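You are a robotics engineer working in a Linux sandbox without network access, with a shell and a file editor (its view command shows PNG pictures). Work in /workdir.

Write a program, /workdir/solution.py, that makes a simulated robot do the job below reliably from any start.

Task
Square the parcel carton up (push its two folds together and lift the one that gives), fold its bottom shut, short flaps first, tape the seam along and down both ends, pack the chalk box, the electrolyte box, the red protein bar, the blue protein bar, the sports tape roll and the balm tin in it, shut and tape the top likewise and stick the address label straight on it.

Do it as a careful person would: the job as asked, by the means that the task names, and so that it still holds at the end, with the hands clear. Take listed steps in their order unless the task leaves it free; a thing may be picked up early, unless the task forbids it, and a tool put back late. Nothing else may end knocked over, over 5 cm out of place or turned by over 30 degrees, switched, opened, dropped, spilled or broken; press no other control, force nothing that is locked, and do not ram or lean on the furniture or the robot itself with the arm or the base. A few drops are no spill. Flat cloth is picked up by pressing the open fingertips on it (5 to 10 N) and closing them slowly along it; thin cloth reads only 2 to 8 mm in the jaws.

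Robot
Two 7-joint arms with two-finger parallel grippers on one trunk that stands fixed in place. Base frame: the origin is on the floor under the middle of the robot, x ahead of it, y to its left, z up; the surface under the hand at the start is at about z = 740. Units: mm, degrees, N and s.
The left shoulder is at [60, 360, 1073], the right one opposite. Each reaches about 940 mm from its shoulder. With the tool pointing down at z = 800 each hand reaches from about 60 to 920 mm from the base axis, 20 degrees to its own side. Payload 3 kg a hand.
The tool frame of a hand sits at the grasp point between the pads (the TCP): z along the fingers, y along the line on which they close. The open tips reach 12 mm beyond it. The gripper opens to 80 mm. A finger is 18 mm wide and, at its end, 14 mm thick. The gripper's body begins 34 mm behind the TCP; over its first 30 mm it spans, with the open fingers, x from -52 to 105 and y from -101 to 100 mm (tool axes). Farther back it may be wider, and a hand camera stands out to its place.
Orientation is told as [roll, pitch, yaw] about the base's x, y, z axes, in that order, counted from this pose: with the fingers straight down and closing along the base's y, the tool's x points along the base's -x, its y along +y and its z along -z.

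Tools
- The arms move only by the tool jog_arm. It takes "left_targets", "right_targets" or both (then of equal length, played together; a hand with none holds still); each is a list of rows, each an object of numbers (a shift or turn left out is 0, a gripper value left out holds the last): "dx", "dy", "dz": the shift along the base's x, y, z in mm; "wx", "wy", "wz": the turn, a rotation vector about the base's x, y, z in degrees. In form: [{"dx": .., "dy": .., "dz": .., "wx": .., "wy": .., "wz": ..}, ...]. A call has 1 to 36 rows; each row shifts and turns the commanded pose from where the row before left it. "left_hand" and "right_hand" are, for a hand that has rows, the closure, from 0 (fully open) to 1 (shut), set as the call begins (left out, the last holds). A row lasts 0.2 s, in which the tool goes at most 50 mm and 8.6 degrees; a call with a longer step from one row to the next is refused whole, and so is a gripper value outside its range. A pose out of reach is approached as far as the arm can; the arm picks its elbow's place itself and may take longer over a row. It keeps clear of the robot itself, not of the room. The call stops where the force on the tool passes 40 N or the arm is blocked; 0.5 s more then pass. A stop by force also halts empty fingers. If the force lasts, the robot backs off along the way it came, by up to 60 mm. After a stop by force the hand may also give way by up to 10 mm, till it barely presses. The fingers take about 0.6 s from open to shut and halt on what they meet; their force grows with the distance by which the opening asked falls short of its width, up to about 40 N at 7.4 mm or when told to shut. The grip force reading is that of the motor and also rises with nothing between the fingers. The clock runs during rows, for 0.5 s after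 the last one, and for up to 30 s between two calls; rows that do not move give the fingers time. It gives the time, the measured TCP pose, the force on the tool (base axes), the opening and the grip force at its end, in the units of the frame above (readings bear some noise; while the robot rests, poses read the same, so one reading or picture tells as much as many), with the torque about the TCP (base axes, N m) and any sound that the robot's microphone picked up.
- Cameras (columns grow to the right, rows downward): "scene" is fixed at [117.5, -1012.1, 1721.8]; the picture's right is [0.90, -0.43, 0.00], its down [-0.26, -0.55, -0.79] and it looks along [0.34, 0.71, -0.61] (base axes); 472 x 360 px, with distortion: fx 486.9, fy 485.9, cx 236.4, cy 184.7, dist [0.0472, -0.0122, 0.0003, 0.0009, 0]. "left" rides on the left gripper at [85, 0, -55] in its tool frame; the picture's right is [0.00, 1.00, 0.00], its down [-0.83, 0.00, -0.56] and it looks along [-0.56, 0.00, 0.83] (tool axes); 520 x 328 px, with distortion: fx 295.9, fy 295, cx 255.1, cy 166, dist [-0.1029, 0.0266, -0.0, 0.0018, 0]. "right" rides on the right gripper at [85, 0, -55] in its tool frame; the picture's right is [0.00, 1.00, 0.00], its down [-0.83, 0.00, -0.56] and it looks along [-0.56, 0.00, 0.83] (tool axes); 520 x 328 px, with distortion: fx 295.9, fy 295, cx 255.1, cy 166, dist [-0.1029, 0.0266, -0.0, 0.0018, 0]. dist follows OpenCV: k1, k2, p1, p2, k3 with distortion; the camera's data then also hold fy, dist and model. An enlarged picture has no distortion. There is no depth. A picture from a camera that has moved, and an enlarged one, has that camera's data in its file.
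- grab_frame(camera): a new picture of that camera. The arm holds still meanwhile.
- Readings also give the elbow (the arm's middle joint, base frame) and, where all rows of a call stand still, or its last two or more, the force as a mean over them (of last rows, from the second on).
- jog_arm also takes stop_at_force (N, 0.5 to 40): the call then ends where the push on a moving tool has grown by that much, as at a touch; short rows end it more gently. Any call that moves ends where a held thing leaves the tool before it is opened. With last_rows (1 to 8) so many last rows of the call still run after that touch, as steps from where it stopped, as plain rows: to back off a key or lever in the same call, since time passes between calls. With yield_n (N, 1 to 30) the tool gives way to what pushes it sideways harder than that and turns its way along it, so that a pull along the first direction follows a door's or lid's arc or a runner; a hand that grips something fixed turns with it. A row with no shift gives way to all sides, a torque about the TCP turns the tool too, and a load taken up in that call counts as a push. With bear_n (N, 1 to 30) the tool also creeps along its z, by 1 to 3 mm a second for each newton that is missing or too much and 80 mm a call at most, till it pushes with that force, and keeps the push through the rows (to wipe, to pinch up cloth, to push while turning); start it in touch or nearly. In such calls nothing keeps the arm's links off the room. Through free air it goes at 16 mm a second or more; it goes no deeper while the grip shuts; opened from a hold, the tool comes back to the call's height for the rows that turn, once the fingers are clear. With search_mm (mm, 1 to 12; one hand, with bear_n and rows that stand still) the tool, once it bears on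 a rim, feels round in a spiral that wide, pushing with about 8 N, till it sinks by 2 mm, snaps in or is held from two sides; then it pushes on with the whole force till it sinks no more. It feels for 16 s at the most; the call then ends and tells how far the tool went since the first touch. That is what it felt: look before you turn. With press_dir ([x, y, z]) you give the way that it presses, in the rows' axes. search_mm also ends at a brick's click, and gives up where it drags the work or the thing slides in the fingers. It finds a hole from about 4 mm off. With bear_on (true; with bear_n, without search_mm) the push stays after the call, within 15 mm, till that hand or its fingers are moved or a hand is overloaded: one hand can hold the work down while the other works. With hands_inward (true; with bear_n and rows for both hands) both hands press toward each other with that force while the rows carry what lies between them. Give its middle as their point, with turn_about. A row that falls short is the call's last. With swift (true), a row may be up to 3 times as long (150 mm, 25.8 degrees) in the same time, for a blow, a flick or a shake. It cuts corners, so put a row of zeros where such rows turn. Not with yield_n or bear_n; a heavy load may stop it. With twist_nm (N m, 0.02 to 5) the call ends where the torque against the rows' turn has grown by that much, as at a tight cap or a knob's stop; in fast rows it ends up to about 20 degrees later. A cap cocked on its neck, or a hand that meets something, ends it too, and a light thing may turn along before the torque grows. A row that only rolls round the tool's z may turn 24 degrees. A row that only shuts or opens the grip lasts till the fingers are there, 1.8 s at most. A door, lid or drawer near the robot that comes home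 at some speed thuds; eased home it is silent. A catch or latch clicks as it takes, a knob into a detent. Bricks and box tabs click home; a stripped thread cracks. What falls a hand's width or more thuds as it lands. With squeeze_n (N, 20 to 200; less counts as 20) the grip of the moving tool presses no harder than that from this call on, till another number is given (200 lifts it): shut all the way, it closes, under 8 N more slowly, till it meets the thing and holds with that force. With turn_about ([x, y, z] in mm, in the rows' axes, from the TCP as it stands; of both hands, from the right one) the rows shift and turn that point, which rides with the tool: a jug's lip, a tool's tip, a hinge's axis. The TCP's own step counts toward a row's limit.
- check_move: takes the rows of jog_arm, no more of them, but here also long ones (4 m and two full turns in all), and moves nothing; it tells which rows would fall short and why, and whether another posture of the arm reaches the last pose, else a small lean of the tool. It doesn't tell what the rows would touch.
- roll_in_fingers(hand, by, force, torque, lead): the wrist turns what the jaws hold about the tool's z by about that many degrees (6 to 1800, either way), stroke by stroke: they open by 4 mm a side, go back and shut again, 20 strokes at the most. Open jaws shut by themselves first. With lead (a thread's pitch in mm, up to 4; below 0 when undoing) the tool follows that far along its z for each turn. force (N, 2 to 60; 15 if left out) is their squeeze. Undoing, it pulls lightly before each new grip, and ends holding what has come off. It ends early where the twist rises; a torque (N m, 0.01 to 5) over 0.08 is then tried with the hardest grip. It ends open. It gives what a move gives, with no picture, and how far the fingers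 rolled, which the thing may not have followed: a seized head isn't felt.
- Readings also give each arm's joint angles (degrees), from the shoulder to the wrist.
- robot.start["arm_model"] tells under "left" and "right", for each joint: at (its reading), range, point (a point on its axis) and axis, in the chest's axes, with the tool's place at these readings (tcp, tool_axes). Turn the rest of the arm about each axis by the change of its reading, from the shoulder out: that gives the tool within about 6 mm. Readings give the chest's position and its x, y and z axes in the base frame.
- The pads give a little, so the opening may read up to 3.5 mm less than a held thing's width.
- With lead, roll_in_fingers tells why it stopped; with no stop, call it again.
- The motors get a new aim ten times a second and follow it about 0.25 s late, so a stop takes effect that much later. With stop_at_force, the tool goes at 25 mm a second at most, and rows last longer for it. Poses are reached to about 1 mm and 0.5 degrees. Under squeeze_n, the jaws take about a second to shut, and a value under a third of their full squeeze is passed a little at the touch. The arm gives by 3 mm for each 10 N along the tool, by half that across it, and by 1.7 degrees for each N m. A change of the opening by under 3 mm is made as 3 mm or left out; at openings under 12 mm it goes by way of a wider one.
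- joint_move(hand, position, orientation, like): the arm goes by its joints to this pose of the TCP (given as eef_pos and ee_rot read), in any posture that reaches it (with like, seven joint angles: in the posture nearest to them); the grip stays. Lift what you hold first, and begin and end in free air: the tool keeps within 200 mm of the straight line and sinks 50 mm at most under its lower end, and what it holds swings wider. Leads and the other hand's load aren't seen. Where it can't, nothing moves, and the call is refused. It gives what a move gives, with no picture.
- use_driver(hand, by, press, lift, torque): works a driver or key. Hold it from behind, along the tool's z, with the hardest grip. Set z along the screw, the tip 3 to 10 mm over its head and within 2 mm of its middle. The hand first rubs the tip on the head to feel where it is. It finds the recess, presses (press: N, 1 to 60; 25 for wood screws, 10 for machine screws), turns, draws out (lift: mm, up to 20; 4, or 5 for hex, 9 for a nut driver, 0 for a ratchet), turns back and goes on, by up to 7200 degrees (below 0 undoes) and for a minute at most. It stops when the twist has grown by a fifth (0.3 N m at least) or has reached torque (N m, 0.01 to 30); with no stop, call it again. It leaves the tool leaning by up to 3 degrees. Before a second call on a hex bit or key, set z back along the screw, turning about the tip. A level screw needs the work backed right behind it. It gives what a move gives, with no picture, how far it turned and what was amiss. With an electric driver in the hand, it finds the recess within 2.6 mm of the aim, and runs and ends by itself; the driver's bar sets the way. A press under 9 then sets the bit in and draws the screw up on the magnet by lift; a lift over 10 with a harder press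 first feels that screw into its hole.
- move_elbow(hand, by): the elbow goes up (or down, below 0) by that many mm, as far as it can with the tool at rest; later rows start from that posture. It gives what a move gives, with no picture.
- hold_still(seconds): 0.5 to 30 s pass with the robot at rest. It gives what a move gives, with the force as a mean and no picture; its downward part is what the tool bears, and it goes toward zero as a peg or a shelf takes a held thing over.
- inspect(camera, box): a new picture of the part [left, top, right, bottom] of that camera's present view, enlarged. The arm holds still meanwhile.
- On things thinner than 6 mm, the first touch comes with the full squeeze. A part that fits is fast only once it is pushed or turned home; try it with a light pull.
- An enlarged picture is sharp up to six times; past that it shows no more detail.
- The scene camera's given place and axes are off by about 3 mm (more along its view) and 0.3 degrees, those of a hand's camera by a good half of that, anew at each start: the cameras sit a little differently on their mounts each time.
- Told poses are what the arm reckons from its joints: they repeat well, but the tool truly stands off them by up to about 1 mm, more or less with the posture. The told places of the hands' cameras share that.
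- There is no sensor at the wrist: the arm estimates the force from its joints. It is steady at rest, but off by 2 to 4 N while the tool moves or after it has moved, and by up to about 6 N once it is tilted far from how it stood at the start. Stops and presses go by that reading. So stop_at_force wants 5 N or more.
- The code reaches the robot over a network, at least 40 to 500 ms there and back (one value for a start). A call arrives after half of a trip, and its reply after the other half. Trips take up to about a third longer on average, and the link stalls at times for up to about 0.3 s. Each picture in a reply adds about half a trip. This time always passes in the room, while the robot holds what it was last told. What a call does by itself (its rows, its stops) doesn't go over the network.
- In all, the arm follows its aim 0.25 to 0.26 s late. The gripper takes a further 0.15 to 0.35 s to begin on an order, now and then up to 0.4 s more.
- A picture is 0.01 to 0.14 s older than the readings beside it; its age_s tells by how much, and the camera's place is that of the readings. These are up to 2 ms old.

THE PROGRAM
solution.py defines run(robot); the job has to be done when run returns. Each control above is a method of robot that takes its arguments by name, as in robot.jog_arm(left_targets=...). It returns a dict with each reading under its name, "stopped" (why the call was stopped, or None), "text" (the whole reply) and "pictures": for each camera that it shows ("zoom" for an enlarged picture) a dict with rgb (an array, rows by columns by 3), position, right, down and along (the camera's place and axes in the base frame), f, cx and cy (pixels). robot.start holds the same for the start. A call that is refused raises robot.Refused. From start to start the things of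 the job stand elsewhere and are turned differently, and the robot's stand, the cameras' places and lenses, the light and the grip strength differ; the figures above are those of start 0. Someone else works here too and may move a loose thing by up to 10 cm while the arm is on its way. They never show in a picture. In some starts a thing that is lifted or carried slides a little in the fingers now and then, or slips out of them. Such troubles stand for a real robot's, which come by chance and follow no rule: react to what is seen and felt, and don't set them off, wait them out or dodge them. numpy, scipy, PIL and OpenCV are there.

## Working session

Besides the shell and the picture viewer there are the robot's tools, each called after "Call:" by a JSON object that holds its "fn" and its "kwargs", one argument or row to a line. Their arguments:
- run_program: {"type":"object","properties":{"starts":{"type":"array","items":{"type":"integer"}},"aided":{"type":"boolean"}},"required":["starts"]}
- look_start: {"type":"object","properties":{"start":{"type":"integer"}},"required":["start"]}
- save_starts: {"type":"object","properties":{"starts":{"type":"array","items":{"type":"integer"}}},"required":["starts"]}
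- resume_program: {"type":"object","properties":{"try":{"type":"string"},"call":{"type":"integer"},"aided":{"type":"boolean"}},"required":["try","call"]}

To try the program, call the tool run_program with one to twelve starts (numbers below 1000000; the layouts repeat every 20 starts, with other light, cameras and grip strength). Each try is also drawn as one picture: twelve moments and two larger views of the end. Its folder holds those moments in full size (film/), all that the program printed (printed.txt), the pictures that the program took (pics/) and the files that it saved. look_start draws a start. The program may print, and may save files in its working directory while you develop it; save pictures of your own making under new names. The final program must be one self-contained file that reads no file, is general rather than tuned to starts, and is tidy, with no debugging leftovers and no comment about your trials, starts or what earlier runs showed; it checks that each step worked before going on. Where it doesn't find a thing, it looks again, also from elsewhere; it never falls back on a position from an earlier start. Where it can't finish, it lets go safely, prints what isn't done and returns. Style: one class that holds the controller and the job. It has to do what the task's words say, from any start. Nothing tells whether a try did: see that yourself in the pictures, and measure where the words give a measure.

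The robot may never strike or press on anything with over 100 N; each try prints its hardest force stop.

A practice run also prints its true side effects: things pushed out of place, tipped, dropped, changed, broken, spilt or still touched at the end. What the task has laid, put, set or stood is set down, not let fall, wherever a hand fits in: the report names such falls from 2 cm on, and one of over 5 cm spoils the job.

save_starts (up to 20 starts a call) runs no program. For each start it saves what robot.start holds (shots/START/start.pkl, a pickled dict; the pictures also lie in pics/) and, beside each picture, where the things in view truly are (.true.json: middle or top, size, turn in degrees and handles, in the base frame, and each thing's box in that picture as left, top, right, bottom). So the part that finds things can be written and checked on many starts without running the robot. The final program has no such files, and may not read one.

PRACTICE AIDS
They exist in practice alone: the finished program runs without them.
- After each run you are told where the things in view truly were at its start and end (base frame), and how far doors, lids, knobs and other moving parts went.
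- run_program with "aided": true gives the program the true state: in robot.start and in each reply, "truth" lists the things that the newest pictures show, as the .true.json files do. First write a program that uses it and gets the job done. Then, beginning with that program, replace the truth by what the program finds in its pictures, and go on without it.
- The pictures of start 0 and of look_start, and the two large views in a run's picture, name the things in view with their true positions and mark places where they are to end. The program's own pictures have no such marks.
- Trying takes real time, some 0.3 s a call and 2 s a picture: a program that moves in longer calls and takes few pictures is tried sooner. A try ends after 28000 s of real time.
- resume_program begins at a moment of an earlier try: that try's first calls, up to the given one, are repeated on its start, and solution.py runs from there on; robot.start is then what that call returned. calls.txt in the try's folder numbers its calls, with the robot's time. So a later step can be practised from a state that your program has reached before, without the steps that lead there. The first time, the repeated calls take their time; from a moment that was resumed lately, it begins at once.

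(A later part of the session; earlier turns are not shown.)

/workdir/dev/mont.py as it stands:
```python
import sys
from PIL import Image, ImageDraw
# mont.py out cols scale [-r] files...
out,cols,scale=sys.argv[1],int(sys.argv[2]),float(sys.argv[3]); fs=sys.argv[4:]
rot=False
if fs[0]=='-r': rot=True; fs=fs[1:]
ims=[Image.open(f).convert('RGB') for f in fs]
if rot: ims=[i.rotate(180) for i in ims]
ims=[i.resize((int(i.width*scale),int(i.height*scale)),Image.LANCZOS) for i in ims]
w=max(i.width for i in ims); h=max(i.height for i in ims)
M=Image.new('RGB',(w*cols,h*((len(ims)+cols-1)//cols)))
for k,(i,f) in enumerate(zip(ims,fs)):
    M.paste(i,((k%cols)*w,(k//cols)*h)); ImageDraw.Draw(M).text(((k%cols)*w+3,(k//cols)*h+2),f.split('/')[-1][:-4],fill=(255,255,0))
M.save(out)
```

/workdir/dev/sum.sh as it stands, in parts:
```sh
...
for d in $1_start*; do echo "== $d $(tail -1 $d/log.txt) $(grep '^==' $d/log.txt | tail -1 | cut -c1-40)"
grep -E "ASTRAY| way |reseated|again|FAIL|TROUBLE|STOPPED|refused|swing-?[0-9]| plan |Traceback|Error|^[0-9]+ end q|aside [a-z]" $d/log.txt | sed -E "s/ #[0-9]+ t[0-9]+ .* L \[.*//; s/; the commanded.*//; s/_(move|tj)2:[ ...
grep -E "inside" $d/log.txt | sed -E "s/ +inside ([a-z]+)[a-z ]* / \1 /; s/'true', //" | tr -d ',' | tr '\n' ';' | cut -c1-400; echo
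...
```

Call:
{"fn": "run_program", "kwargs": {
  "starts": [259,261,262,263,272,277],
  "aided": true
}}

```text
start 259: the program ran to its end; ended at 1261 s after 865 calls; force stops 2, the hardest at 40 N; side effects: none; picture: runs/126_start259/film.png
truly, at the start (base frame, mm): parcel carton middle [531.0, 112.0, 742.0], turned -79.0 degrees; chalk box middle [749.0, 205.0, 757.0], turned -147.0 degrees; parcel carton inside top [488.0, 103.0, 828.0], turned -79.0 degrees; electrolyte box middle [423.0, 409.0, 753.0], turned 93.0 degrees; red protein bar middle [402.0, 268.0, 749.0], turned -124.0 degrees; blue protein bar middle [639.0, 383.0, 749.0], turned -178.0 degrees; balm tin middle [533.0, 442.0, 751.0], turned 87.0 degrees; address label middle [655.0, -490.0, 815.0], turned -85.0 degrees; parcel carton back bottom flap middle [473.0, -73.0, 752.0], turned to 0.0 degrees (shut 90.0, open 0.0); parcel carton back wall middle [565.0, -55.0, 752.0], turned to 178.0 degrees (shut 90.0, open 0.0); parcel carton back top flap middle [657.0, -36.0, 752.0], turned to 0.0 degrees (shut 90.0, open 0.0); parcel carton front bottom flap middle [439.0, 93.0, 742.0], turned to 0.0 degrees (shut 90.0, open 0.0); parcel carton left bottom flap middle [436.0, 129.0, 749.0], turned to 0.0 degrees (shut 90.0, open 0.0); parcel carton left wall middle [524.0, 146.0, 749.0], turned to 2.0 degrees (shut 90.0, open 0.0); parcel carton left top flap middle [612.0, 164.0, 749.0], turned to 0.0 degrees (shut 90.0, open 0.0); red tape gun middle [545.0, -326.0, 769.0], turned -4.0 degrees
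truly, at the end (base frame, mm): chalk box middle [749.0, 205.0, 757.0], turned -147.0 degrees; parcel carton inside top [492.0, 107.0, 833.0], turned -80.0 degrees; electrolyte box middle [423.0, 409.0, 753.0], turned 93.0 degrees; red protein bar middle [402.0, 268.0, 749.0], turned -124.0 degrees; blue protein bar middle [639.0, 383.0, 749.0], turned -178.0 degrees; sports tape roll middle [336.0, 393.0, 752.0], turned -133.0 degrees; balm tin middle [533.0, 442.0, 751.0], turned 87.0 degrees; address label middle [655.0, -490.0, 815.0], turned -85.0 degrees
truly, parts that move: parcel carton back bottom flap turns from 90 (shut) to 0 (open) degrees: 0 at the start, 0 to 0.4 on the way, 0.4 at the end; parcel carton back wall turns from 90 (shut) to 0 (open) degrees: 178 at the start, 178 to 178 on the way, 178 at the end; parcel carton back top flap turns from 90 (shut) to 0 (open) degrees: 0 at the start, 0 to 0 on the way, 0 at the end; parcel carton front bottom flap turns from 90 (shut) to 0 (open) degrees: 0 at the start, -0.1 to 0 on the way, 0 at the end; parcel carton left bottom flap turns from 90 (shut) to 0 (open) degrees: 0 at the start, 0 to 0.1 on the way, 0.1 at the end; parcel carton left wall turns from 90 (shut) to 0 (open) degrees: 2 at the start, 2 to 2 on the way, 2 at the end; parcel carton left top flap turns from 90 (shut) to 0 (open) degrees: 0 at the start, 0 to 0 on the way, 0 at the end; parcel carton right bottom flap turns from 90 (shut) to 0 (open) degrees: -0 at the start, -0 to -0 on the way, -0 at the end

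start 261: the program ran to its end; ended at 328 s after 191 calls; force stops 0; side effects: none; picture: runs/126_start261/film.png
truly, at the start (base frame, mm): parcel carton middle [546.0, 3.0, 742.0], turned -90.0 degrees; chalk box middle [511.0, 180.0, 757.0], turned -9.0 degrees; parcel carton inside top [501.0, 3.0, 828.0], turned -90.0 degrees; electrolyte box middle [708.0, 193.0, 753.0], turned 92.0 degrees; red protein bar middle [404.0, 189.0, 749.0], turned 68.0 degrees; blue protein bar middle [753.0, 55.0, 749.0], turned 24.0 degrees; sports tape roll middle [513.0, 303.0, 752.0], turned 113.0 degrees; balm tin middle [510.0, 398.0, 751.0], turned 117.0 degrees; address label middle [661.0, -542.0, 815.0], turned -101.0 degrees; parcel carton back wall middle [545.0, -167.0, 752.0], turned to 178.0 degrees (shut 90.0, open 0.0); parcel carton back top flap middle [639.0, -167.0, 752.0], turned to 0.0 degrees (shut 90.0, open 0.0); parcel carton back bottom flap middle [451.0, -166.0, 752.0], turned to 0.0 degrees (shut 90.0, open 0.0); red tape gun middle [530.0, -363.0, 769.0], turned -13.0 degrees; parcel carton front top flap middle [639.0, 3.0, 742.0], turned to 0.0 degrees (shut 90.0, open 0.0); parcel carton left wall middle [546.0, 38.0, 749.0], turned to 2.0 degrees (shut 90.0, open 0.0); parcel carton left top flap middle [636.0, 38.0, 749.0], turned to 0.0 degrees (shut 90.0, open 0.0)
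truly, at the end (base frame, mm): chalk box middle [511.0, 180.0, 757.0], turned -9.0 degrees; parcel carton inside top [501.0, 3.0, 828.0], turned -90.0 degrees; electrolyte box middle [708.0, 193.0, 753.0], turned 92.0 degrees; red protein bar middle [404.0, 189.0, 749.0], turned 68.0 degrees; blue protein bar middle [753.0, 55.0, 749.0], turned 24.0 degrees; sports tape roll middle [513.0, 303.0, 752.0], turned 113.0 degrees; balm tin middle [510.0, 398.0, 751.0], turned 117.0 degrees; address label middle [661.0, -542.0, 815.0], turned -101.0 degrees
truly, parts that move: parcel carton back wall turns from 90 (shut) to 0 (open) degrees: 178 at the start, 178 to 178 on the way, 178 at the end; parcel carton back top flap turns from 90 (shut) to 0 (open) degrees: 0 at the start, 0 to 0 on the way, 0 at the end; parcel carton back bottom flap turns from 90 (shut) to 0 (open) degrees: 0 at the start, 0 to 0 on the way, 0 at the end; parcel carton front top flap turns from 90 (shut) to 0 (open) degrees: 0 at the start, 0 to 0 on the way, 0 at the end; parcel carton left wall turns from 90 (shut) to 0 (open) degrees: 2 at the start, 2 to 2 on the way, 2 at the end; parcel carton left top flap turns from 90 (shut) to 0 (open) degrees: 0 at the start, 0 to 0 on the way, 0 at the end; parcel carton right wall turns from 90 (shut) to 0 (open) degrees: 2 at the start, 2 to 2 on the way, 2 at the end; parcel carton right bottom flap turns from 90 (shut) to 0 (open) degrees: -0 at the start, -0 to -0 on the way, -0 at the end

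start 262: the program ran to its end; ended at 214 s after 126 calls; force stops 0; side effects: none; picture: runs/126_start262/film.png
truly, at the start (base frame, mm): parcel carton middle [638.0, 65.0, 742.0], turned -90.0 degrees; chalk box middle [781.0, 230.0, 757.0], turned -137.0 degrees; parcel carton inside top [593.0, 65.0, 828.0], turned -90.0 degrees; electrolyte box middle [664.0, 394.0, 753.0], turned -116.0 degrees; red protein bar middle [500.0, 233.0, 749.0], turned -135.0 degrees; blue protein bar middle [462.0, 345.0, 749.0], turned 85.0 degrees; sports tape roll middle [777.0, 352.0, 752.0], turned -139.0 degrees; balm tin middle [608.0, 276.0, 751.0], turned 174.0 degrees; address label middle [713.0, -465.0, 815.0], turned -90.0 degrees; parcel carton back bottom flap middle [544.0, -105.0, 752.0], turned to 0.0 degrees (shut 90.0, open 0.0); parcel carton right bottom flap middle [548.0, -140.0, 745.0], turned to -0.0 degrees (shut 90.0, open 0.0); parcel carton back wall middle [638.0, -105.0, 752.0], turned to 178.0 degrees (shut 90.0, open 0.0); parcel carton front bottom flap middle [544.0, 65.0, 742.0], turned to 0.0 degrees (shut 90.0, open 0.0); parcel carton left bottom flap middle [548.0, 100.0, 749.0], turned to 0.0 degrees (shut 90.0, open 0.0); parcel carton left wall middle [638.0, 100.0, 749.0], turned to 2.0 degrees (shut 90.0, open 0.0); parcel carton back top flap middle [732.0, -105.0, 752.0], turned to 0.0 degrees (shut 90.0, open 0.0)
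truly, at the end (base frame, mm): chalk box middle [781.0, 230.0, 757.0], turned -137.0 degrees; parcel carton inside top [593.0, 65.0, 828.0], turned -90.0 degrees; electrolyte box middle [664.0, 394.0, 753.0], turned -116.0 degrees; red protein bar middle [500.0, 233.0, 749.0], turned -135.0 degrees; blue protein bar middle [462.0, 345.0, 749.0], turned 85.0 degrees; sports tape roll middle [777.0, 352.0, 752.0], turned -139.0 degrees; balm tin middle [608.0, 276.0, 751.0], turned 174.0 degrees; address label middle [713.0, -465.0, 815.0], turned -90.0 degrees
truly, parts that move: parcel carton back bottom flap turns from 90 (shut) to 0 (open) degrees: 0 at the start, 0 to 0 on the way, 0 at the end; parcel carton right bottom flap turns from 90 (shut) to 0 (open) degrees: -0 at the start, -0 to -0 on the way, -0 at the end; parcel carton back wall turns from 90 (shut) to 0 (open) degrees: 178 at the start, 178 to 178 on the way, 178 at the end; parcel carton front bottom flap turns from 90 (shut) to 0 (open) degrees: 0 at the start, 0 to 0 on the way, 0 at the end; parcel carton left bottom flap turns from 90 (shut) to 0 (open) degrees: 0 at the start, 0 to 0 on the way, 0 at the end; parcel carton left wall turns from 90 (shut) to 0 (open) degrees: 2 at the start, 2 to 2 on the way, 2 at the end; parcel carton back top flap turns from 90 (shut) to 0 (open) degrees: 0 at the start, 0 to 0 on the way, 0 at the end; parcel carton right wall turns from 90 (shut) to 0 (open) degrees: 2 at the start, 2 to 2 on the way, 2 at the end

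start 263: the program ran to its end; ended at 254 s after 130 calls; force stops 0; side effects: none; picture: runs/126_start263/film.png
truly, at the start (base frame, mm): parcel carton middle [602.0, 20.0, 742.0], turned -81.0 degrees; chalk box middle [758.0, 235.0, 757.0], turned 157.0 degrees; parcel carton inside top [558.0, 13.0, 828.0], turned -81.0 degrees; electrolyte box middle [404.0, 171.0, 753.0], turned -87.0 degrees; red protein bar middle [363.0, 53.0, 749.0], turned -101.0 degrees; blue protein bar middle [512.0, 212.0, 749.0], turned 79.0 degrees; sports tape roll middle [477.0, 374.0, 752.0], turned 87.0 degrees; balm tin middle [560.0, 391.0, 751.0], turned 105.0 degrees; address label middle [640.0, -514.0, 815.0], turned -85.0 degrees; leaflet middle [878.0, -144.0, 873.0], turned -84.0 degrees; parcel carton back top flap middle [721.0, -134.0, 752.0], turned to 0.0 degrees (shut 90.0, open 0.0); parcel carton back wall middle [628.0, -148.0, 752.0], turned to 178.0 degrees (shut 90.0, open 0.0); parcel carton back bottom flap middle [535.0, -162.0, 752.0], turned to 0.0 degrees (shut 90.0, open 0.0); parcel carton front top flap middle [695.0, 34.0, 742.0], turned to 0.0 degrees (shut 90.0, open 0.0); red tape gun middle [586.0, -333.0, 769.0], turned -7.0 degrees; parcel carton left top flap middle [685.0, 68.0, 749.0], turned to 0.0 degrees (shut 90.0, open 0.0)
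truly, at the end (base frame, mm): parcel carton middle [602.0, 20.0, 746.0], turned -81.0 degrees; chalk box middle [758.0, 235.0, 757.0], turned 157.0 degrees; parcel carton inside top [558.0, 10.0, 833.0], turned -81.0 degrees; electrolyte box middle [404.0, 171.0, 753.0], turned -87.0 degrees; red protein bar middle [363.0, 53.0, 749.0], turned -101.0 degrees; blue protein bar middle [512.0, 212.0, 749.0], turned 79.0 degrees; sports tape roll middle [477.0, 374.0, 752.0], turned 87.0 degrees; balm tin middle [560.0, 391.0, 751.0], turned 105.0 degrees; address label middle [640.0, -514.0, 815.0], turned -85.0 degrees
truly, parts that move: parcel carton back top flap turns from 90 (shut) to 0 (open) degrees: 0 at the start, 0 to 0 on the way, 0 at the end; parcel carton back wall turns from 90 (shut) to 0 (open) degrees: 178 at the start, 178 to 178 on the way, 178 at the end; parcel carton back bottom flap turns from 90 (shut) to 0 (open) degrees: 0 at the start, 0 to 0 on the way, 0 at the end; parcel carton front top flap turns from 90 (shut) to 0 (open) degrees: 0 at the start, 0 to 0 on the way, -0 at the end; parcel carton left top flap turns from 90 (shut) to 0 (open) degrees: 0 at the start, 0 to 0 on the way, 0 at the end; parcel carton right bottom flap turns from 90 (shut) to 0 (open) degrees: -0 at the start, -0 to -0 on the way, 0 at the end; parcel carton right top flap turns from 90 (shut) to 0 (open) degrees: -0 at the start, -0 to -0 on the way, 0 at the end; parcel carton right wall turns from 90 (shut) to 0 (open) degrees: 2 at the start, 2 to 2 on the way, 2 at the end

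start 272: the program ran to its end; ended at 400 s after 272 calls; force stops 0; side effects: none; picture: runs/126_start272/film.png
truly, at the start (base frame, mm): parcel carton middle [588.0, 37.0, 742.0], turned -81.0 degrees; chalk box middle [737.0, 275.0, 757.0], turned -23.0 degrees; parcel carton inside top [544.0, 29.0, 828.0], turned -81.0 degrees; electrolyte box middle [505.0, 341.0, 753.0], turned -173.0 degrees; red protein bar middle [508.0, 217.0, 749.0], turned 21.0 degrees; blue protein bar middle [616.0, 245.0, 749.0], turned -115.0 degrees; sports tape roll middle [565.0, 428.0, 752.0], turned -73.0 degrees; balm tin middle [877.0, 270.0, 751.0], turned 40.0 degrees; address label middle [777.0, -462.0, 815.0], turned -122.0 degrees; parcel carton back bottom flap middle [523.0, -146.0, 752.0], turned to 0.0 degrees (shut 90.0, open 0.0); parcel carton back wall middle [616.0, -131.0, 752.0], turned to 178.0 degrees (shut 90.0, open 0.0); parcel carton right bottom flap middle [533.0, -180.0, 745.0], turned to -0.0 degrees (shut 90.0, open 0.0); parcel carton right wall middle [621.0, -166.0, 745.0], turned to 2.0 degrees (shut 90.0, open 0.0); parcel carton back top flap middle [708.0, -115.0, 752.0], turned to 0.0 degrees (shut 90.0, open 0.0); red tape gun middle [682.0, -299.0, 769.0], turned 4.0 degrees; parcel carton front bottom flap middle [495.0, 21.0, 742.0], turned to 0.0 degrees (shut 90.0, open 0.0)
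truly, at the end (base frame, mm): chalk box middle [737.0, 275.0, 757.0], turned -23.0 degrees; parcel carton inside top [512.0, 36.0, 828.0], turned -87.0 degrees; electrolyte box middle [505.0, 341.0, 753.0], turned -173.0 degrees; red protein bar middle [508.0, 217.0, 749.0], turned 21.0 degrees; blue protein bar middle [616.0, 245.0, 749.0], turned -115.0 degrees; sports tape roll middle [565.0, 428.0, 752.0], turned -73.0 degrees; balm tin middle [877.0, 270.0, 751.0], turned 40.0 degrees; address label middle [777.0, -461.0, 815.0], turned -122.0 degrees
truly, parts that move: parcel carton back bottom flap turns from 90 (shut) to 0 (open) degrees: 0 at the start, 0 to 0.1 on the way, 0.1 at the end; parcel carton back wall turns from 90 (shut) to 0 (open) degrees: 178 at the start, 178 to 178 on the way, 178 at the end; parcel carton right bottom flap turns from 90 (shut) to 0 (open) degrees: -0 at the start, -0 to 0.1 on the way, 0.1 at the end; parcel carton right wall turns from 90 (shut) to 0 (open) degrees: 2 at the start, 2 to 2 on the way, 2 at the end; parcel carton back top flap turns from 90 (shut) to 0 (open) degrees: 0 at the start, 0 to 0.4 on the way, 0.4 at the end; parcel carton front bottom flap turns from 90 (shut) to 0 (open) degrees: 0 at the start, 0 to 0 on the way, 0 at the end; parcel carton right top flap turns from 90 (shut) to 0 (open) degrees: -0.1 at the start, -0.1 to -0.1 on the way, -0.1 at the end; parcel carton front top flap turns from 90 (shut) to 0 (open) degrees: 0 at the start, 0 to 0 on the way, 0 at the end

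start 277: the program ran to its end; ended at 957 s after 513 calls; force stops 0; side effects: none; picture: runs/126_start277/film.png
truly, at the start (base frame, mm): parcel carton middle [537.0, 99.0, 742.0], turned -93.0 degrees; chalk box middle [700.0, 521.0, 757.0], turned 96.0 degrees; parcel carton inside top [492.0, 101.0, 828.0], turned -93.0 degrees; electrolyte box middle [640.0, 416.0, 753.0], turned 168.0 degrees; red protein bar middle [500.0, 342.0, 749.0], turned -165.0 degrees; blue protein bar middle [442.0, 434.0, 749.0], turned -62.0 degrees; sports tape roll middle [656.0, 265.0, 752.0], turned -57.0 degrees; balm tin middle [532.0, 481.0, 751.0], turned 86.0 degrees; address label middle [645.0, -463.0, 815.0], turned -73.0 degrees; parcel carton back wall middle [527.0, -71.0, 752.0], turned to 178.0 degrees (shut 90.0, open 0.0); parcel carton back top flap middle [620.0, -76.0, 752.0], turned to 0.0 degrees (shut 90.0, open 0.0); parcel carton right wall middle [525.0, -106.0, 745.0], turned to 2.0 degrees (shut 90.0, open 0.0); parcel carton right top flap middle [614.0, -111.0, 745.0], turned to -0.0 degrees (shut 90.0, open 0.0); parcel carton back bottom flap middle [433.0, -65.0, 752.0], turned to 0.0 degrees (shut 90.0, open 0.0); parcel carton front top flap middle [630.0, 93.0, 742.0], turned to 0.0 degrees (shut 90.0, open 0.0); parcel carton right bottom flap middle [435.0, -101.0, 745.0], turned to -0.0 degrees (shut 90.0, open 0.0)
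truly, at the end (base frame, mm): chalk box middle [700.0, 521.0, 757.0], turned 96.0 degrees; parcel carton inside top [491.0, 103.0, 828.0], turned -93.0 degrees; electrolyte box middle [640.0, 416.0, 753.0], turned 168.0 degrees; red protein bar middle [500.0, 342.0, 749.0], turned -165.0 degrees; blue protein bar middle [442.0, 434.0, 749.0], turned -62.0 degrees; sports tape roll middle [656.0, 265.0, 752.0], turned -57.0 degrees; balm tin middle [532.0, 481.0, 751.0], turned 86.0 degrees; address label middle [645.0, -463.0, 815.0], turned -73.0 degrees; red tape gun middle [535.0, -346.0, 769.0], turned 35.0 degrees; label feeder middle [670.0, -455.0, 777.0], turned -73.0 degrees; parcel carton right wall middle [526.0, -104.0, 745.0], turned to 2.0 degrees (shut 90.0, open 0.0); parcel carton right bottom flap middle [436.0, -100.0, 745.0], turned to -0.0 degrees (shut 90.0, open 0.0); parcel carton back wall middle [528.0, -69.0, 752.0], turned to 178.0 degrees (shut 90.0, open 0.0); parcel carton back bottom flap middle [434.0, -65.0, 752.0], turned to 0.0 degrees (shut 90.0, open 0.0); parcel carton back top flap middle [621.0, -73.0, 752.0], turned to 0.0 degrees (shut 90.0, open 0.0)
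truly, parts that move: parcel carton back wall turns from 90 (shut) to 0 (open) degrees: 178 at the start, 178 to 178 on the way, 178 at the end; parcel carton back top flap turns from 90 (shut) to 0 (open) degrees: 0 at the start, 0 to 0 on the way, 0 at the end; parcel carton right wall turns from 90 (shut) to 0 (open) degrees: 2 at the start, 2 to 2 on the way, 2 at the end; parcel carton right top flap turns from 90 (shut) to 0 (open) degrees: -0 at the start, -0 to -0 on the way, -0 at the end; parcel carton back bottom flap turns from 90 (shut) to 0 (open) degrees: 0 at the start, 0 to 0 on the way, 0 at the end; parcel carton front top flap turns from 90 (shut) to 0 (open) degrees: 0 at the start, 0 to 0 on the way, 0 at the end; parcel carton right bottom flap turns from 90 (shut) to 0 (open) degrees: -0 at the start, -0 to -0 on the way, -0 at the end
```

```bash
cd /workdir && cp keep/final_22a.py solution.py; for d in runs/126_*; do echo "== $d"; grep "DROPPED\|RECOVERED\|TROUBLE\|GAVE\|handle q\| off #\|set down\|toppled\|laid\|slid" $d/log.txt | sed 's/ #[0-9]* t\([0-9]*\).* R / t\1 R /; s/; the commanded.*//' | cut -c1-190; done
```

```text
== runs/126_start259
15 DROPPED t47 R [0,2,2] o80.2 m36
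17 handle q0.82 [ 617. -449.  146.   89.   20.] views 3 propped 1 room 21 plan 45 t63 R [-2,0,-1] o80.2 m55
19 off t78 R [0,1,-5] o22.0 m46
20 set down t102 R [1,-1,-1] o52.1 m17
22 handle q0.86 [ 461. -339.   -4.   24.   -0.] views 3 propped 0 room 38 plan 33 t119 R [-1,0,1] o80.2 m29
26 RECOVERED t158 R [2,-1,-1] o52.1 m17
30 DROPPED t190 R [1,2,-1] o80.2 m49
32 handle q0.81 [ 698. -437.  106.  146.   39.] views 3 propped 1 room 29 plan 37 t206 R [-1,0,0] o80.2 m65
34 off t221 R [1,-2,-4] o38.0 m39
TROUBLE <lambda>:2235 take_gun:1676 recover:1042 lift_gun_off:1155 put_back:888 swing:823 _tj2:2189 Trouble('stopped (right hand): the held thing left the tool
37 handle q0.82 [ 368. -186.  -31.   34.    1.] views 3 propped 0 room 16 plan 21 t270 R [1,0,-1] o80.2 m29
41 RECOVERED t306 R [2,-1,-2] o52.1 m15
45 DROPPED t340 R [1,1,-4] o80.2 m26
47 handle q0.85 [ 783. -550.   71.   25.    3.] views 3 propped 0 room -23 plan 19 t358 R [0,0,0] o80.2 m54
49 slid t382 R [-1,1,13] o9.9 m41
51 handle q0.88 [ 793. -608.   71.   24.    2.] views 3 propped 0 room -6 plan 10 t402 R [1,1,-1] o79.8 m46
53 slid t423 R [2,-3,12] o8.7 m43
55 handle q0.87 [ 788. -579.   71.   25.    2.] views 3 propped 0 room -5 plan 13 t442 R [1,0,0] o80.2 m50
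57 slid t464 R [0,0,14] o10.3 m40
59 handle q0.88 [ 794. -608.   71.   24.    2.] views 3 propped 0 room -5 plan 10 t483 R [0,0,1] o80.2 m45
61 slid t506 R [0,0,14] o9.1 m43
63 handle q0.87 [ 789. -579.   71.   23.    1.] views 3 propped 0 room -5 plan 12 t524 R [0,0,-1] o80.2 m50
65 slid t546 R [-2,3,12] o9.9 m41
67 handle q0.88 [ 794. -607.   71.   24.    2.] views 3 propped 0 room -5 plan 10 t567 R [0,1,0] o79.8 m45
69 slid t589 R [0,0,12] o9.1 m43
71 handle q0.87 [ 790. -578.   71.   24.    3.] views 3 propped 0 room -6 plan 13 t607 R [0,1,0] o79.8 m50
73 slid t628 R [-1,0,12] o9.5 m41
TROUBLE <lambda>:2235 take_gun:1676 Trouble('the tape gun does not come to lie the right way')
76 handle q0.87 [ 796. -607.   71.   24.    3.] views 3 propped 0 room -6 plan 12 t659 R [-2,2,2] o79.8 m44
TROUBLE <lambda>:2235 take_gun:1676 recover:1047 free_gun:1175 drag_gun:1200 drag:909 bear_on:902 nudge:740 _move2:2184 Trouble('stopped in row 1 (right hand): the force on the tool passed i
79 slid t708 R [1,-2,12] o9.9 m43
81 handle q0.87 [ 792. -580.   71.   24.    3.] views 3 propped 0 room -6 plan 13 t726 R [0,-1,1] o80.2 m48
83 slid t748 R [0,5,12] o9.9 m40
85 handle q0.89 [ 798. -609.   72.   24.    0.] views 2 propped 0 room -5 plan 7 t763 R [-1,2,1] o80.2 m43
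87 slid t784 R [3,-3,11] o9.1 m42
89 handle q0.87 [ 795. -580.   71.   23.    3.] views 3 propped 0 room -7 plan 13 t804 R [0,1,0] o79.4 m48
91 slid t826 R [-2,1,14] o9.5 m42
93 handle q0.88 [ 790. -610.   71.   23.    3.] views 3 propped 0 room -6 plan 10 t846 R [0,1,0] o80.2 m47
95 slid t867 R [-1,-4,13] o10.3 m42
97 handle q0.87 [ 795. -580.   71.   24.    3.] views 3 propped 0 room -5 plan 14 t885 R [1,1,1] o80.2 m47
99 slid t906 R [0,2,10] o10.3 m42
101 handle q0.87 [ 791. -610.   71.   23.    2.] views 3 propped 0 room -7 plan 9 t926 R [0,1,1] o80.2 m46
103 slid t948 R [0,-1,13] o9.9 m41
TROUBLE <lambda>:2235 take_gun:1676 Trouble('the tape gun does not come to lie the right way')
106 handle q0.87 [ 797. -581.   72.   23.    1.] views 3 propped 0 room -5 plan 13 t978 R [1,1,1] o80.2 m46
108 slid t1000 R [3,2,11] o9.9 m42
110 handle q0.87 [ 793. -609.   71.   24.    2.] views 3 propped 0 room -5 plan 11 t1019 R [2,1,0] o80.2 m46
112 slid t1040 R [1,-3,12] o9.1 m41
114 handle q0.87 [ 798. -581.   71.   24.    2.] views 3 propped 0 room -5 plan 13 t1060 R [1,2,1] o80.2 m46
116 slid t1084 R [3,-3,14] o8.7 m44
118 handle q0.87 [ 784. -554.   71.   24.    3.] views 3 propped 0 room -24 plan 16 t1102 R [-1,1,0] o80.2 m53
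120 slid t1125 R [0,1,14] o9.9 m42
122 handle q0.87 [ 790. -583.   71.   24.    3.] views 3 propped 0 room -6 plan 14 t1143 R [0,2,1] o79.8 m48
124 slid t1165 R [-1,-1,10] o9.5 m44
126 handle q0.86 [ 787. -553.   72.   24.    2.] views 3 propped 0 room -24 plan 17 t1183 R [0,0,0] o79.8 m52
128 slid t1207 R [0,2,11] o10.3 m41
130 handle q0.87 [ 792. -582.   73.   24.    1.] views 3 propped 0 room -4 plan 13 t1225 R [0,0,0] o80.2 m48
132 slid t1248 R [0,-1,12] o10.3 m44
TROUBLE <lambda>:2235 take_gun:1676 Trouble('the tape gun does not come to lie the right way')
GAVE UP
== runs/126_start261
15 DROPPED t46 R [0,-3,-1] o80.1 m48
17 handle q0.90 [ 716. -535.   96.  126.   24.] views 3 propped 1 room 26 plan 56 t63 R [1,-3,0] o80.1 m63
19 off t79 R [-1,-2,-6] o21.9 m54
20 set down t106 R [2,-1,-1] o51.9 m18
22 handle q0.86 [ 447. -362.  347.   27.   -0.] views 3 propped 0 room 32 plan 31 t124 R [0,-3,0] o80.1 m27
26 RECOVERED t165 R [0,-2,-2] o51.9 m19
30 DROPPED t203 R [2,-2,-4] o80.1 m53
32 handle q0.93 [ 815. -669.   54.   19.   -5.] views 2 propped 0 room -34 plan -9 t215 R [0,-2,0] o80.1 m25
TROUBLE <lambda>:2235 take_gun:1676 recover:1045 topple:1095 swing:824 _move2:2184 Trouble('right hand out of reach, approached as far as the arm can: row 1 (row 1: the arm is stretched; sho
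35 handle q0.95 [ 816. -669.   48.   17.    9.] views 2 propped 0 room -26 plan -7 t248 R [-2,-4,-2] o80.1 m24
TROUBLE <lambda>:2235 take_gun:1676 recover:1045 topple:1095 swing:824 _move2:2184 Trouble('right hand out of reach, approached as far as the arm can: row 1 (row 1: the arm is stretched; sho
38 handle q0.96 [ 816. -669.   50.   17.    5.] views 2 propped 0 room -27 plan 0 t279 R [-1,-2,-1] o80.1 m25
TROUBLE <lambda>:2235 take_gun:1676 recover:1045 topple:1095 swing:824 _move2:2184 Trouble('right hand out of reach, approached as far as the arm can: row 1 (row 1: the arm is stretched; sho
41 handle q0.95 [ 816. -669.   49.   17.    7.] views 2 propped 0 room -27 plan -3 t310 R [-1,-4,0] o80.1 m24
TROUBLE <lambda>:2235 take_gun:1676 recover:1045 topple:1095 swing:824 _move2:2184 Trouble('right hand out of reach, approached as far as the arm can: row 1 (row 1: the arm is stretched; sho
GAVE UP
== runs/126_start262
15 DROPPED t44 R [0,0,-1] o79.9 m14
17 handle q0.86 [ 482. -273.  287.   24.   -1.] views 3 propped 0 room 33 plan 33 t59 R [0,0,-1] o79.9 m37
21 RECOVERED t94 R [0,-2,-3] o52.1 m25
25 DROPPED t120 R [0,-1,-1] o79.9 m16
27 handle q0.93 [ 949. -600.   90.    1.    6.] views 1 propped 1 room 4 plan -107 t128 R [0,-2,-2] o79.9 m58
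TROUBLE <lambda>:2235 take_gun:1676 recover:1047 free_gun:1175 drag_gun:1200 drag:909 bear_on:898 swing:824 _move2:2184 Trouble('right hand out of reach, approached as far as the arm can: ro
TROUBLE <lambda>:2235 take_gun:1676 recover:1047 free_gun:1175 drag_gun:1200 drag:909 bear_on:898 swing:824 _move2:2184 Trouble('right hand out of reach, approached as far as the arm can: ro
TROUBLE <lambda>:2235 take_gun:1676 recover:1047 free_gun:1175 drag_gun:1200 drag:909 bear_on:898 swing:824 _move2:2184 Trouble('right hand out of reach, approached as far as the arm can: ro
TROUBLE <lambda>:2235 take_gun:1676 recover:1047 free_gun:1175 drag_gun:1200 drag:909 bear_on:898 swing:824 _move2:2184 Trouble('right hand out of reach, approached as far as the arm can: ro
GAVE UP
== runs/126_start263
15 DROPPED t53 R [1,0,-1] o79.6 m42
17 handle q0.97 [ 676. -303.  321.   39.  -20.] views 3 propped 1 room 33 plan 51 t72 R [-2,0,0] o79.6 m49
TROUBLE <lambda>:2235 take_gun:1676 recover:1042 Trouble('the tape gun is not in the fingers')
21 handle q0.97 [ 680. -300.  320.   40.  -21.] views 3 propped 1 room 31 plan 52 t125 R [-2,1,0] o79.9 m49
TROUBLE <lambda>:2235 take_gun:1676 recover:1042 Trouble('the tape gun is not in the fingers')
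25 handle q0.97 [ 684. -296.  318.   41.  -21.] views 3 propped 1 room 30 plan 52 t174 R [-1,-3,0] o79.6 m48
TROUBLE <lambda>:2235 take_gun:1676 recover:1042 Trouble('the tape gun is not in the fingers')
29 handle q0.97 [ 688. -292.  316.   40.  -21.] views 3 propped 1 room 30 plan 51 t223 R [-2,0,0] o79.6 m48
TROUBLE <lambda>:2235 take_gun:1676 recover:1042 Trouble('the tape gun is not in the fingers')
GAVE UP
== runs/126_start272
15 DROPPED t45 R [2,0,-1] o79.8 m41
17 handle q0.84 [ 723. -253.   54.   25.    4.] views 3 propped 0 room 0 plan 31 t61 R [1,-2,0] o79.8 m35
23 laid t107 R [2,-1,5] o22.0 m40
25 handle q0.87 [ 608. -342.    5.   26.    1.] views 3 propped 0 room 30 plan 44 t128 R [0,-3,1] o80.0 m54
29 RECOVERED t166 R [1,-2,0] o52.0 m44
33 DROPPED t199 R [1,-1,-1] o79.6 m11
TROUBLE <lambda>:2235 take_gun:1676 recover:1039 Trouble('the tape gun is not to be found')
TROUBLE <lambda>:2235 take_gun:1676 recover:1039 Trouble('the tape gun is not to be found')
TROUBLE <lambda>:2235 take_gun:1676 recover:1039 Trouble('the tape gun is not to be found')
TROUBLE <lambda>:2235 take_gun:1676 recover:1039 Trouble('the tape gun is not to be found')
GAVE UP
== runs/126_start277
15 DROPPED t56 R [1,1,0] o80.0 m25
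17 handle q0.85 [ 612. -393.   29.   29.   -2.] views 3 propped 0 room -27 plan 41 t74 R [0,0,-1] o80.0 m44
19 slid t99 R [0,0,11] o9.8 m36
21 handle q0.87 [ 628. -305.   29.   27.   -2.] views 3 propped 0 room -3 plan 36 t119 R [0,0,-1] o80.0 m44
25 RECOVERED t163 R [2,0,-2] o52.0 m38
29 DROPPED t199 R [1,2,-2] o79.6 m39
31 handle q0.88 [ 660. -414.   88.  155.   44.] views 3 propped 1 room 41 plan 34 t217 R [1,2,-1] o79.6 m55
33 off t236 R [1,0,-6] o39.2 m30
34 set down t260 R [1,2,-1] o69.2 m26
36 handle q0.88 [ 592. -253.    2.   28.    1.] views 3 propped 0 room 6 plan 41 t282 R [1,0,-1] o80.0 m49
40 RECOVERED t325 R [1,0,-2] o52.0 m44
44 DROPPED t360 R [1,2,-1] o80.0 m7
46 handle q0.84 [ 562. -491.   88.   28.   -6.] views 3 propped 0 room -27 plan 13 t379 R [0,1,-1] o80.0 m44
48 slid t406 R [2,0,16] o10.4 m19
50 handle q0.83 [ 479. -460.   87.   27.   -4.] views 3 propped 0 room 5 plan 20 t426 R [0,1,-2] o80.0 m31
54 RECOVERED t464 R [0,1,-2] o52.0 m25
58 DROPPED t494 R [0,1,-2] o79.8 m71
60 handle q0.77 [ 698. -375.  138.   91.   16.] views 3 propped 1 room 9 plan 64 t511 R [1,1,-2] o79.8 m52
62 off t528 R [1,1,-5] o22.0 m65
63 set down t546 R [1,1,-1] o52.0 m25
65 handle q0.83 [ 473. -456.   89.   27.  -11.] views 3 propped 1 room 10 plan 10 t564 R [1,0,0] o80.0 m30
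67 off t581 R [0,1,-7] o22.0 m31
68 set down t599 R [0,1,-2] o52.0 m26
70 handle q0.83 [ 473. -452.   88.   28.   -7.] views 3 propped 0 room 9 plan 17 t617 R [0,1,-1] o80.0 m30
74 RECOVERED t653 R [0,1,-1] o52.0 m26
78 DROPPED t683 R [0,2,-2] o79.6 m35
80 handle q0.80 [ 611. -405.   53.   89.   19.] views 3 propped 1 room -8 plan 26 t702 R [0,1,-1] o79.6 m55
TROUBLE <lambda>:2235 take_gun:1676 recover:1047 free_gun:1175 drag_gun:1200 drag:909 bear_on:900 _move2:2184 Trouble("stopped in row 3 (right hand): the force on the tool changed by as much
83 slid t756 R [5,1,13] o10.4 m35
85 handle q0.86 [ 466. -410.   34.   28.   -0.] views 3 propped 0 room 25 plan 34 t777 R [1,0,-1] o80.0 m29
89 RECOVERED t815 R [0,1,-2] o52.0 m20
93 DROPPED t845 R [1,0,-1] o80.0 m37
95 handle q0.76 [ 663. -402.   75.   93.   22.] views 3 propped 1 room -1 plan 35 t864 R [2,0,-1] o80.0 m60
97 off t881 R [1,0,-6] o22.0 m38
98 set down t901 R [0,1,-2] o52.0 m20
100 handle q0.86 [ 472. -409.   35.   27.   -1.] views 3 propped 0 room 18 plan 33 t919 R [0,1,-1] o80.0 m30
104 RECOVERED t957 R [0,2,-3] o52.0 m21
```

```bash
cd /workdir; grep -h "gripped" runs/126_start26[3]/log.txt runs/126_start259/log.txt runs/126_start277/log.txt | sed 's/ #[0-9]* t\([0-9]*\).* R / t\1 R /'; python3 dev/mont.py chk/m.png 3 0.8 $(ls runs/126_start263/t*_gripped.png | head -1) $(ls runs/126_start277/t*_gripped.png | head -1) $(ls runs/126_start259/t*_off.png | tail -1) $(ls runs/126_start272/film/*.png | tail -1) $(ls runs/126_start261/film/*.png | tail -1) $(ls runs/126_start262/film/*.png | tail -1)
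```

```text
18 gripped t90 R [0,0,2] o46.1 m56
22 gripped t142 R [0,0,2] o46.6 m58
26 gripped t191 R [-2,0,1] o46.4 m59
30 gripped t240 R [-1,-2,-1] o46.6 m60
18 gripped t76 R [1,3,0] o22.0 m46
33 gripped t219 R [-1,-1,-1] o38.4 m39
32 gripped t233 R [1,2,-1] o39.4 m30
61 gripped t525 R [1,4,2] o22.0 m65
66 gripped t578 R [-1,0,-1] o22.0 m33
96 gripped t878 R [2,1,3] o22.0 m40
```

View /workdir/chk/m.png

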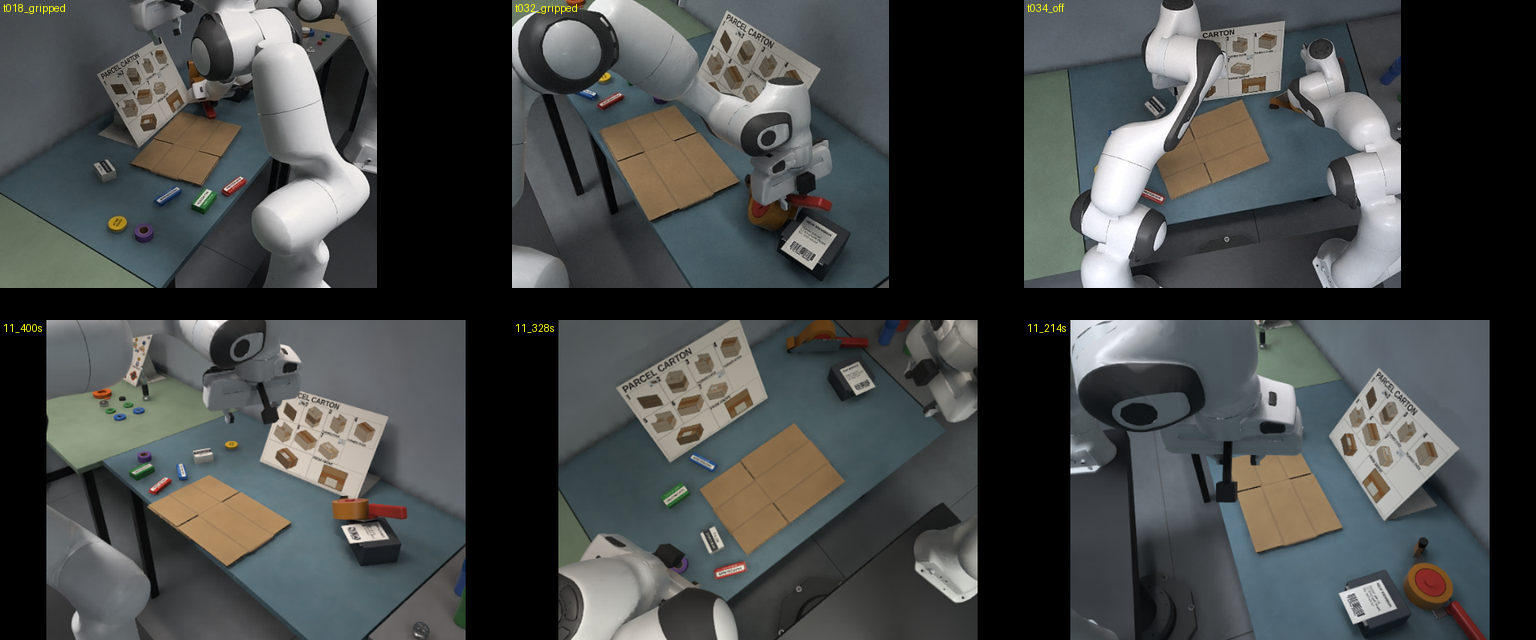

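```bash
cd /workdir && cmp solution.py keep/final_22a.py && echo same && wc -l solution.py src/*.py && diff -r src keep/src_22a
```

```text
same
  1973 solution.py
   145 src/a_head.py
    97 src/b_arm.py
   378 src/c_see.py
  1470 src/d_job.py
  4063 total
diff -r src/c_see.py keep/src_22a/c_see.py
332d331
< HANDLE = ON_EDGE._replace(shape=lambda height, pitch: [block(126, 28, -14, 14) @ rot(Y, pitch).T + Z * height])
diff -r src/d_job.py keep/src_22a/d_job.py
415,416c415
<             unseen = name in self.fallen
<             if unseen:
---
>             if name in self.fallen:
420,423c419
<             grip = self.propped_grip() if unseen and name == "tape gun" else None
<             if grip:
<                 self.lift_gun_off(grip)
<             elif self.things[name].shape not in (THINGS[name].shape, OVERTURNED.shape):
---
>             if self.things[name].shape not in (THINGS[name].shape, OVERTURNED.shape):
492,536d487
< 
<     def propped_grip(self):
<         """Looks at the fallen gun from several sides; if it is propped up, gives a grip on its handle that has room."""
<         seen = placed(self.things["tape gun"].shape()[-1], self.poses["tape gun"])
<         views = [self.look("right")]
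<         for side in (60, -60):
<             stand = viewpoint(seen.mean(0), level(side), 25, 450)
<             if self.plan("right", [stand])[0] > 8:
<                 self.swing("right", [stand])
<                 views.append(self.look("right"))
<         guesses = [vec(*seen.mean(0)[:2], self.poses["tape gun"][2], height, pitch)
<                    for height, pitch in ((30, 0), (40, -20), (60, 10), (90, 10), (125, 25), (165, 50))]
<         fits = [fit(views, HANDLE, guess) for guess in guesses]
<         quality, (x, y, yaw, height, pitch) = max(fits, key=lambda m: m[0] * (abs(m[1] - guesses[0])[2::2].max() < 80))
<         axes = rot(Z, yaw) @ rot(Y, pitch)
<         grip = vec(x, y, TABLE + height) + axes @ (38, 0, 3), axes @ GUN_TOOL
<         slope = 50 if self.things["tape gun"] is NOSE_DOWN else 0
<         propped = abs(TABLE + height - seen[:, 2].mean()) > 22 or abs(pitch - slope) > 10
<         self.trace("handle q%.2f %s views %d propped %d room %d plan %d" % (quality, np.round([x, y, yaw, height, pitch]), len(views), propped, self.hand_room("right", grip, 70, "tape gun"), self.plan("right", [grip])[0]), None)
<         if propped and quality > 0.6 and len(views) > 1 and self.hand_room("right", grip, 70, "tape gun") > -8:
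<             return grip
<         return None
< 
<     def lift_gun_off(self, grip):
<         """Lifts the gun off what props it up and sets it down where it was; if on edge, then so that it tips over."""
<         above = [self.raised("right", grip, height) for height in (130, 45)]
<         self.set_jaws("right", 70)
<         self.swing("right", [*above, grip])
<         self.move(right=[above[1], grip], step=10, stop_at_force=14)
<         width = self.set_jaws("right", 0, 7, squeeze_n=200)
<         self.fallen.add("tape gun")
<         self.trace("gripped")
<         if not 15 < width < 45:
<             raise Trouble("the tape gun is not in the fingers")
<         self.move(right=above[1], step=6)
<         width, seat = self.opening("right"), self.gun_seat
<         lower, roll = (Z * 19, 35) if width > 28 else (-Z * 3, 0)
<         self.trace("off")
<         self.loads["right"] = Load(
<             "tape gun", seat, (placed(GUN_GRIP + lower, seat), rot(Z, seat[2]) @ rot(X, roll) @ GUN_TOOL),
<             np.vstack([(GUN_HULL - GUN_GRIP) @ rot(X, turn) for turn in range(0, 360, 90)]) @ GUN_TOOL, width)
<         del self.poses["tape gun"]
<         self.move(right=above[0], step=20)
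<         self.put_back("right")
<         self.trace("set down")
```

```bash
cd /workdir && python3 dev/ends.py 125 271 272 273 274 275 276 277 278 280 281 282; ls -la chk/ends.png chk/insides.png; cat dev/e_prop.py
```

```text
-rw-r--r-- 1 agent agent 1101327 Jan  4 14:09 chk/ends.png
-rw-r--r-- 1 agent agent 1177958 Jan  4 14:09 chk/insides.png
def run(robot):
    """drops the gun on or near the label feeder, again and again, and recovers it"""
    b = begin(robot); b.survey()
    rng = np.random.default_rng(int(abs(b.poses['tape gun'][0] * 1000)) % 100000)
    def drop():
        b.take_gun(); top = placed((26, 0, 75), b.poses['label'])
        for _ in range(200):
            G = rot(Z, rng.uniform(-110, 150)) @ rot(X, rng.choice([0, 0, 40, -40, 80, -80]))
            at = top + Z * rng.uniform(*HIGH) + G[:, 0] * rng.choice([1, 1, -1]) * rng.uniform(70, 130) + vec(*rng.normal(0, 20, 2), 0)
            pose = at + G @ (GUN_GRIP - (35, 0, 29)), G @ GUN_TOOL
            if at[1] < top[1] + 30 or at[0] < b.corners[0, 0] + 150: continue
            if b.room(pose[0] + b.outline('right') @ pose[1].T).min() > 8 and b.plan('right', [shifted(pose, Z * 100), pose])[0] > 10: break
        else: raise Trouble('no drop pose')
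        b.swing('right', [shifted(pose, Z * 100), pose]); b.move(right=pose, step=20)
        b.release('right', 80); b.poses['tape gun'] = vec(*at[:2], 0); b.fallen.add('tape gun')
        b.nudge('right', -pose[1][:, 2] * 50 + Z * 20, step=10, may_stop=True); b.nudge('right', Z * 150, may_stop=True); b.trace('DROPPED')
    for k in range(DROPS):
        for step in (drop, lambda: (b.take_gun(), b.put_back('right'), b.trace('RECOVERED', None))):
            for t in range(4):
                try: b.unload('right'); step(); break
                except Exception: b.trouble(); b.get_clear(False)
            else: return log('GAVE UP')
```

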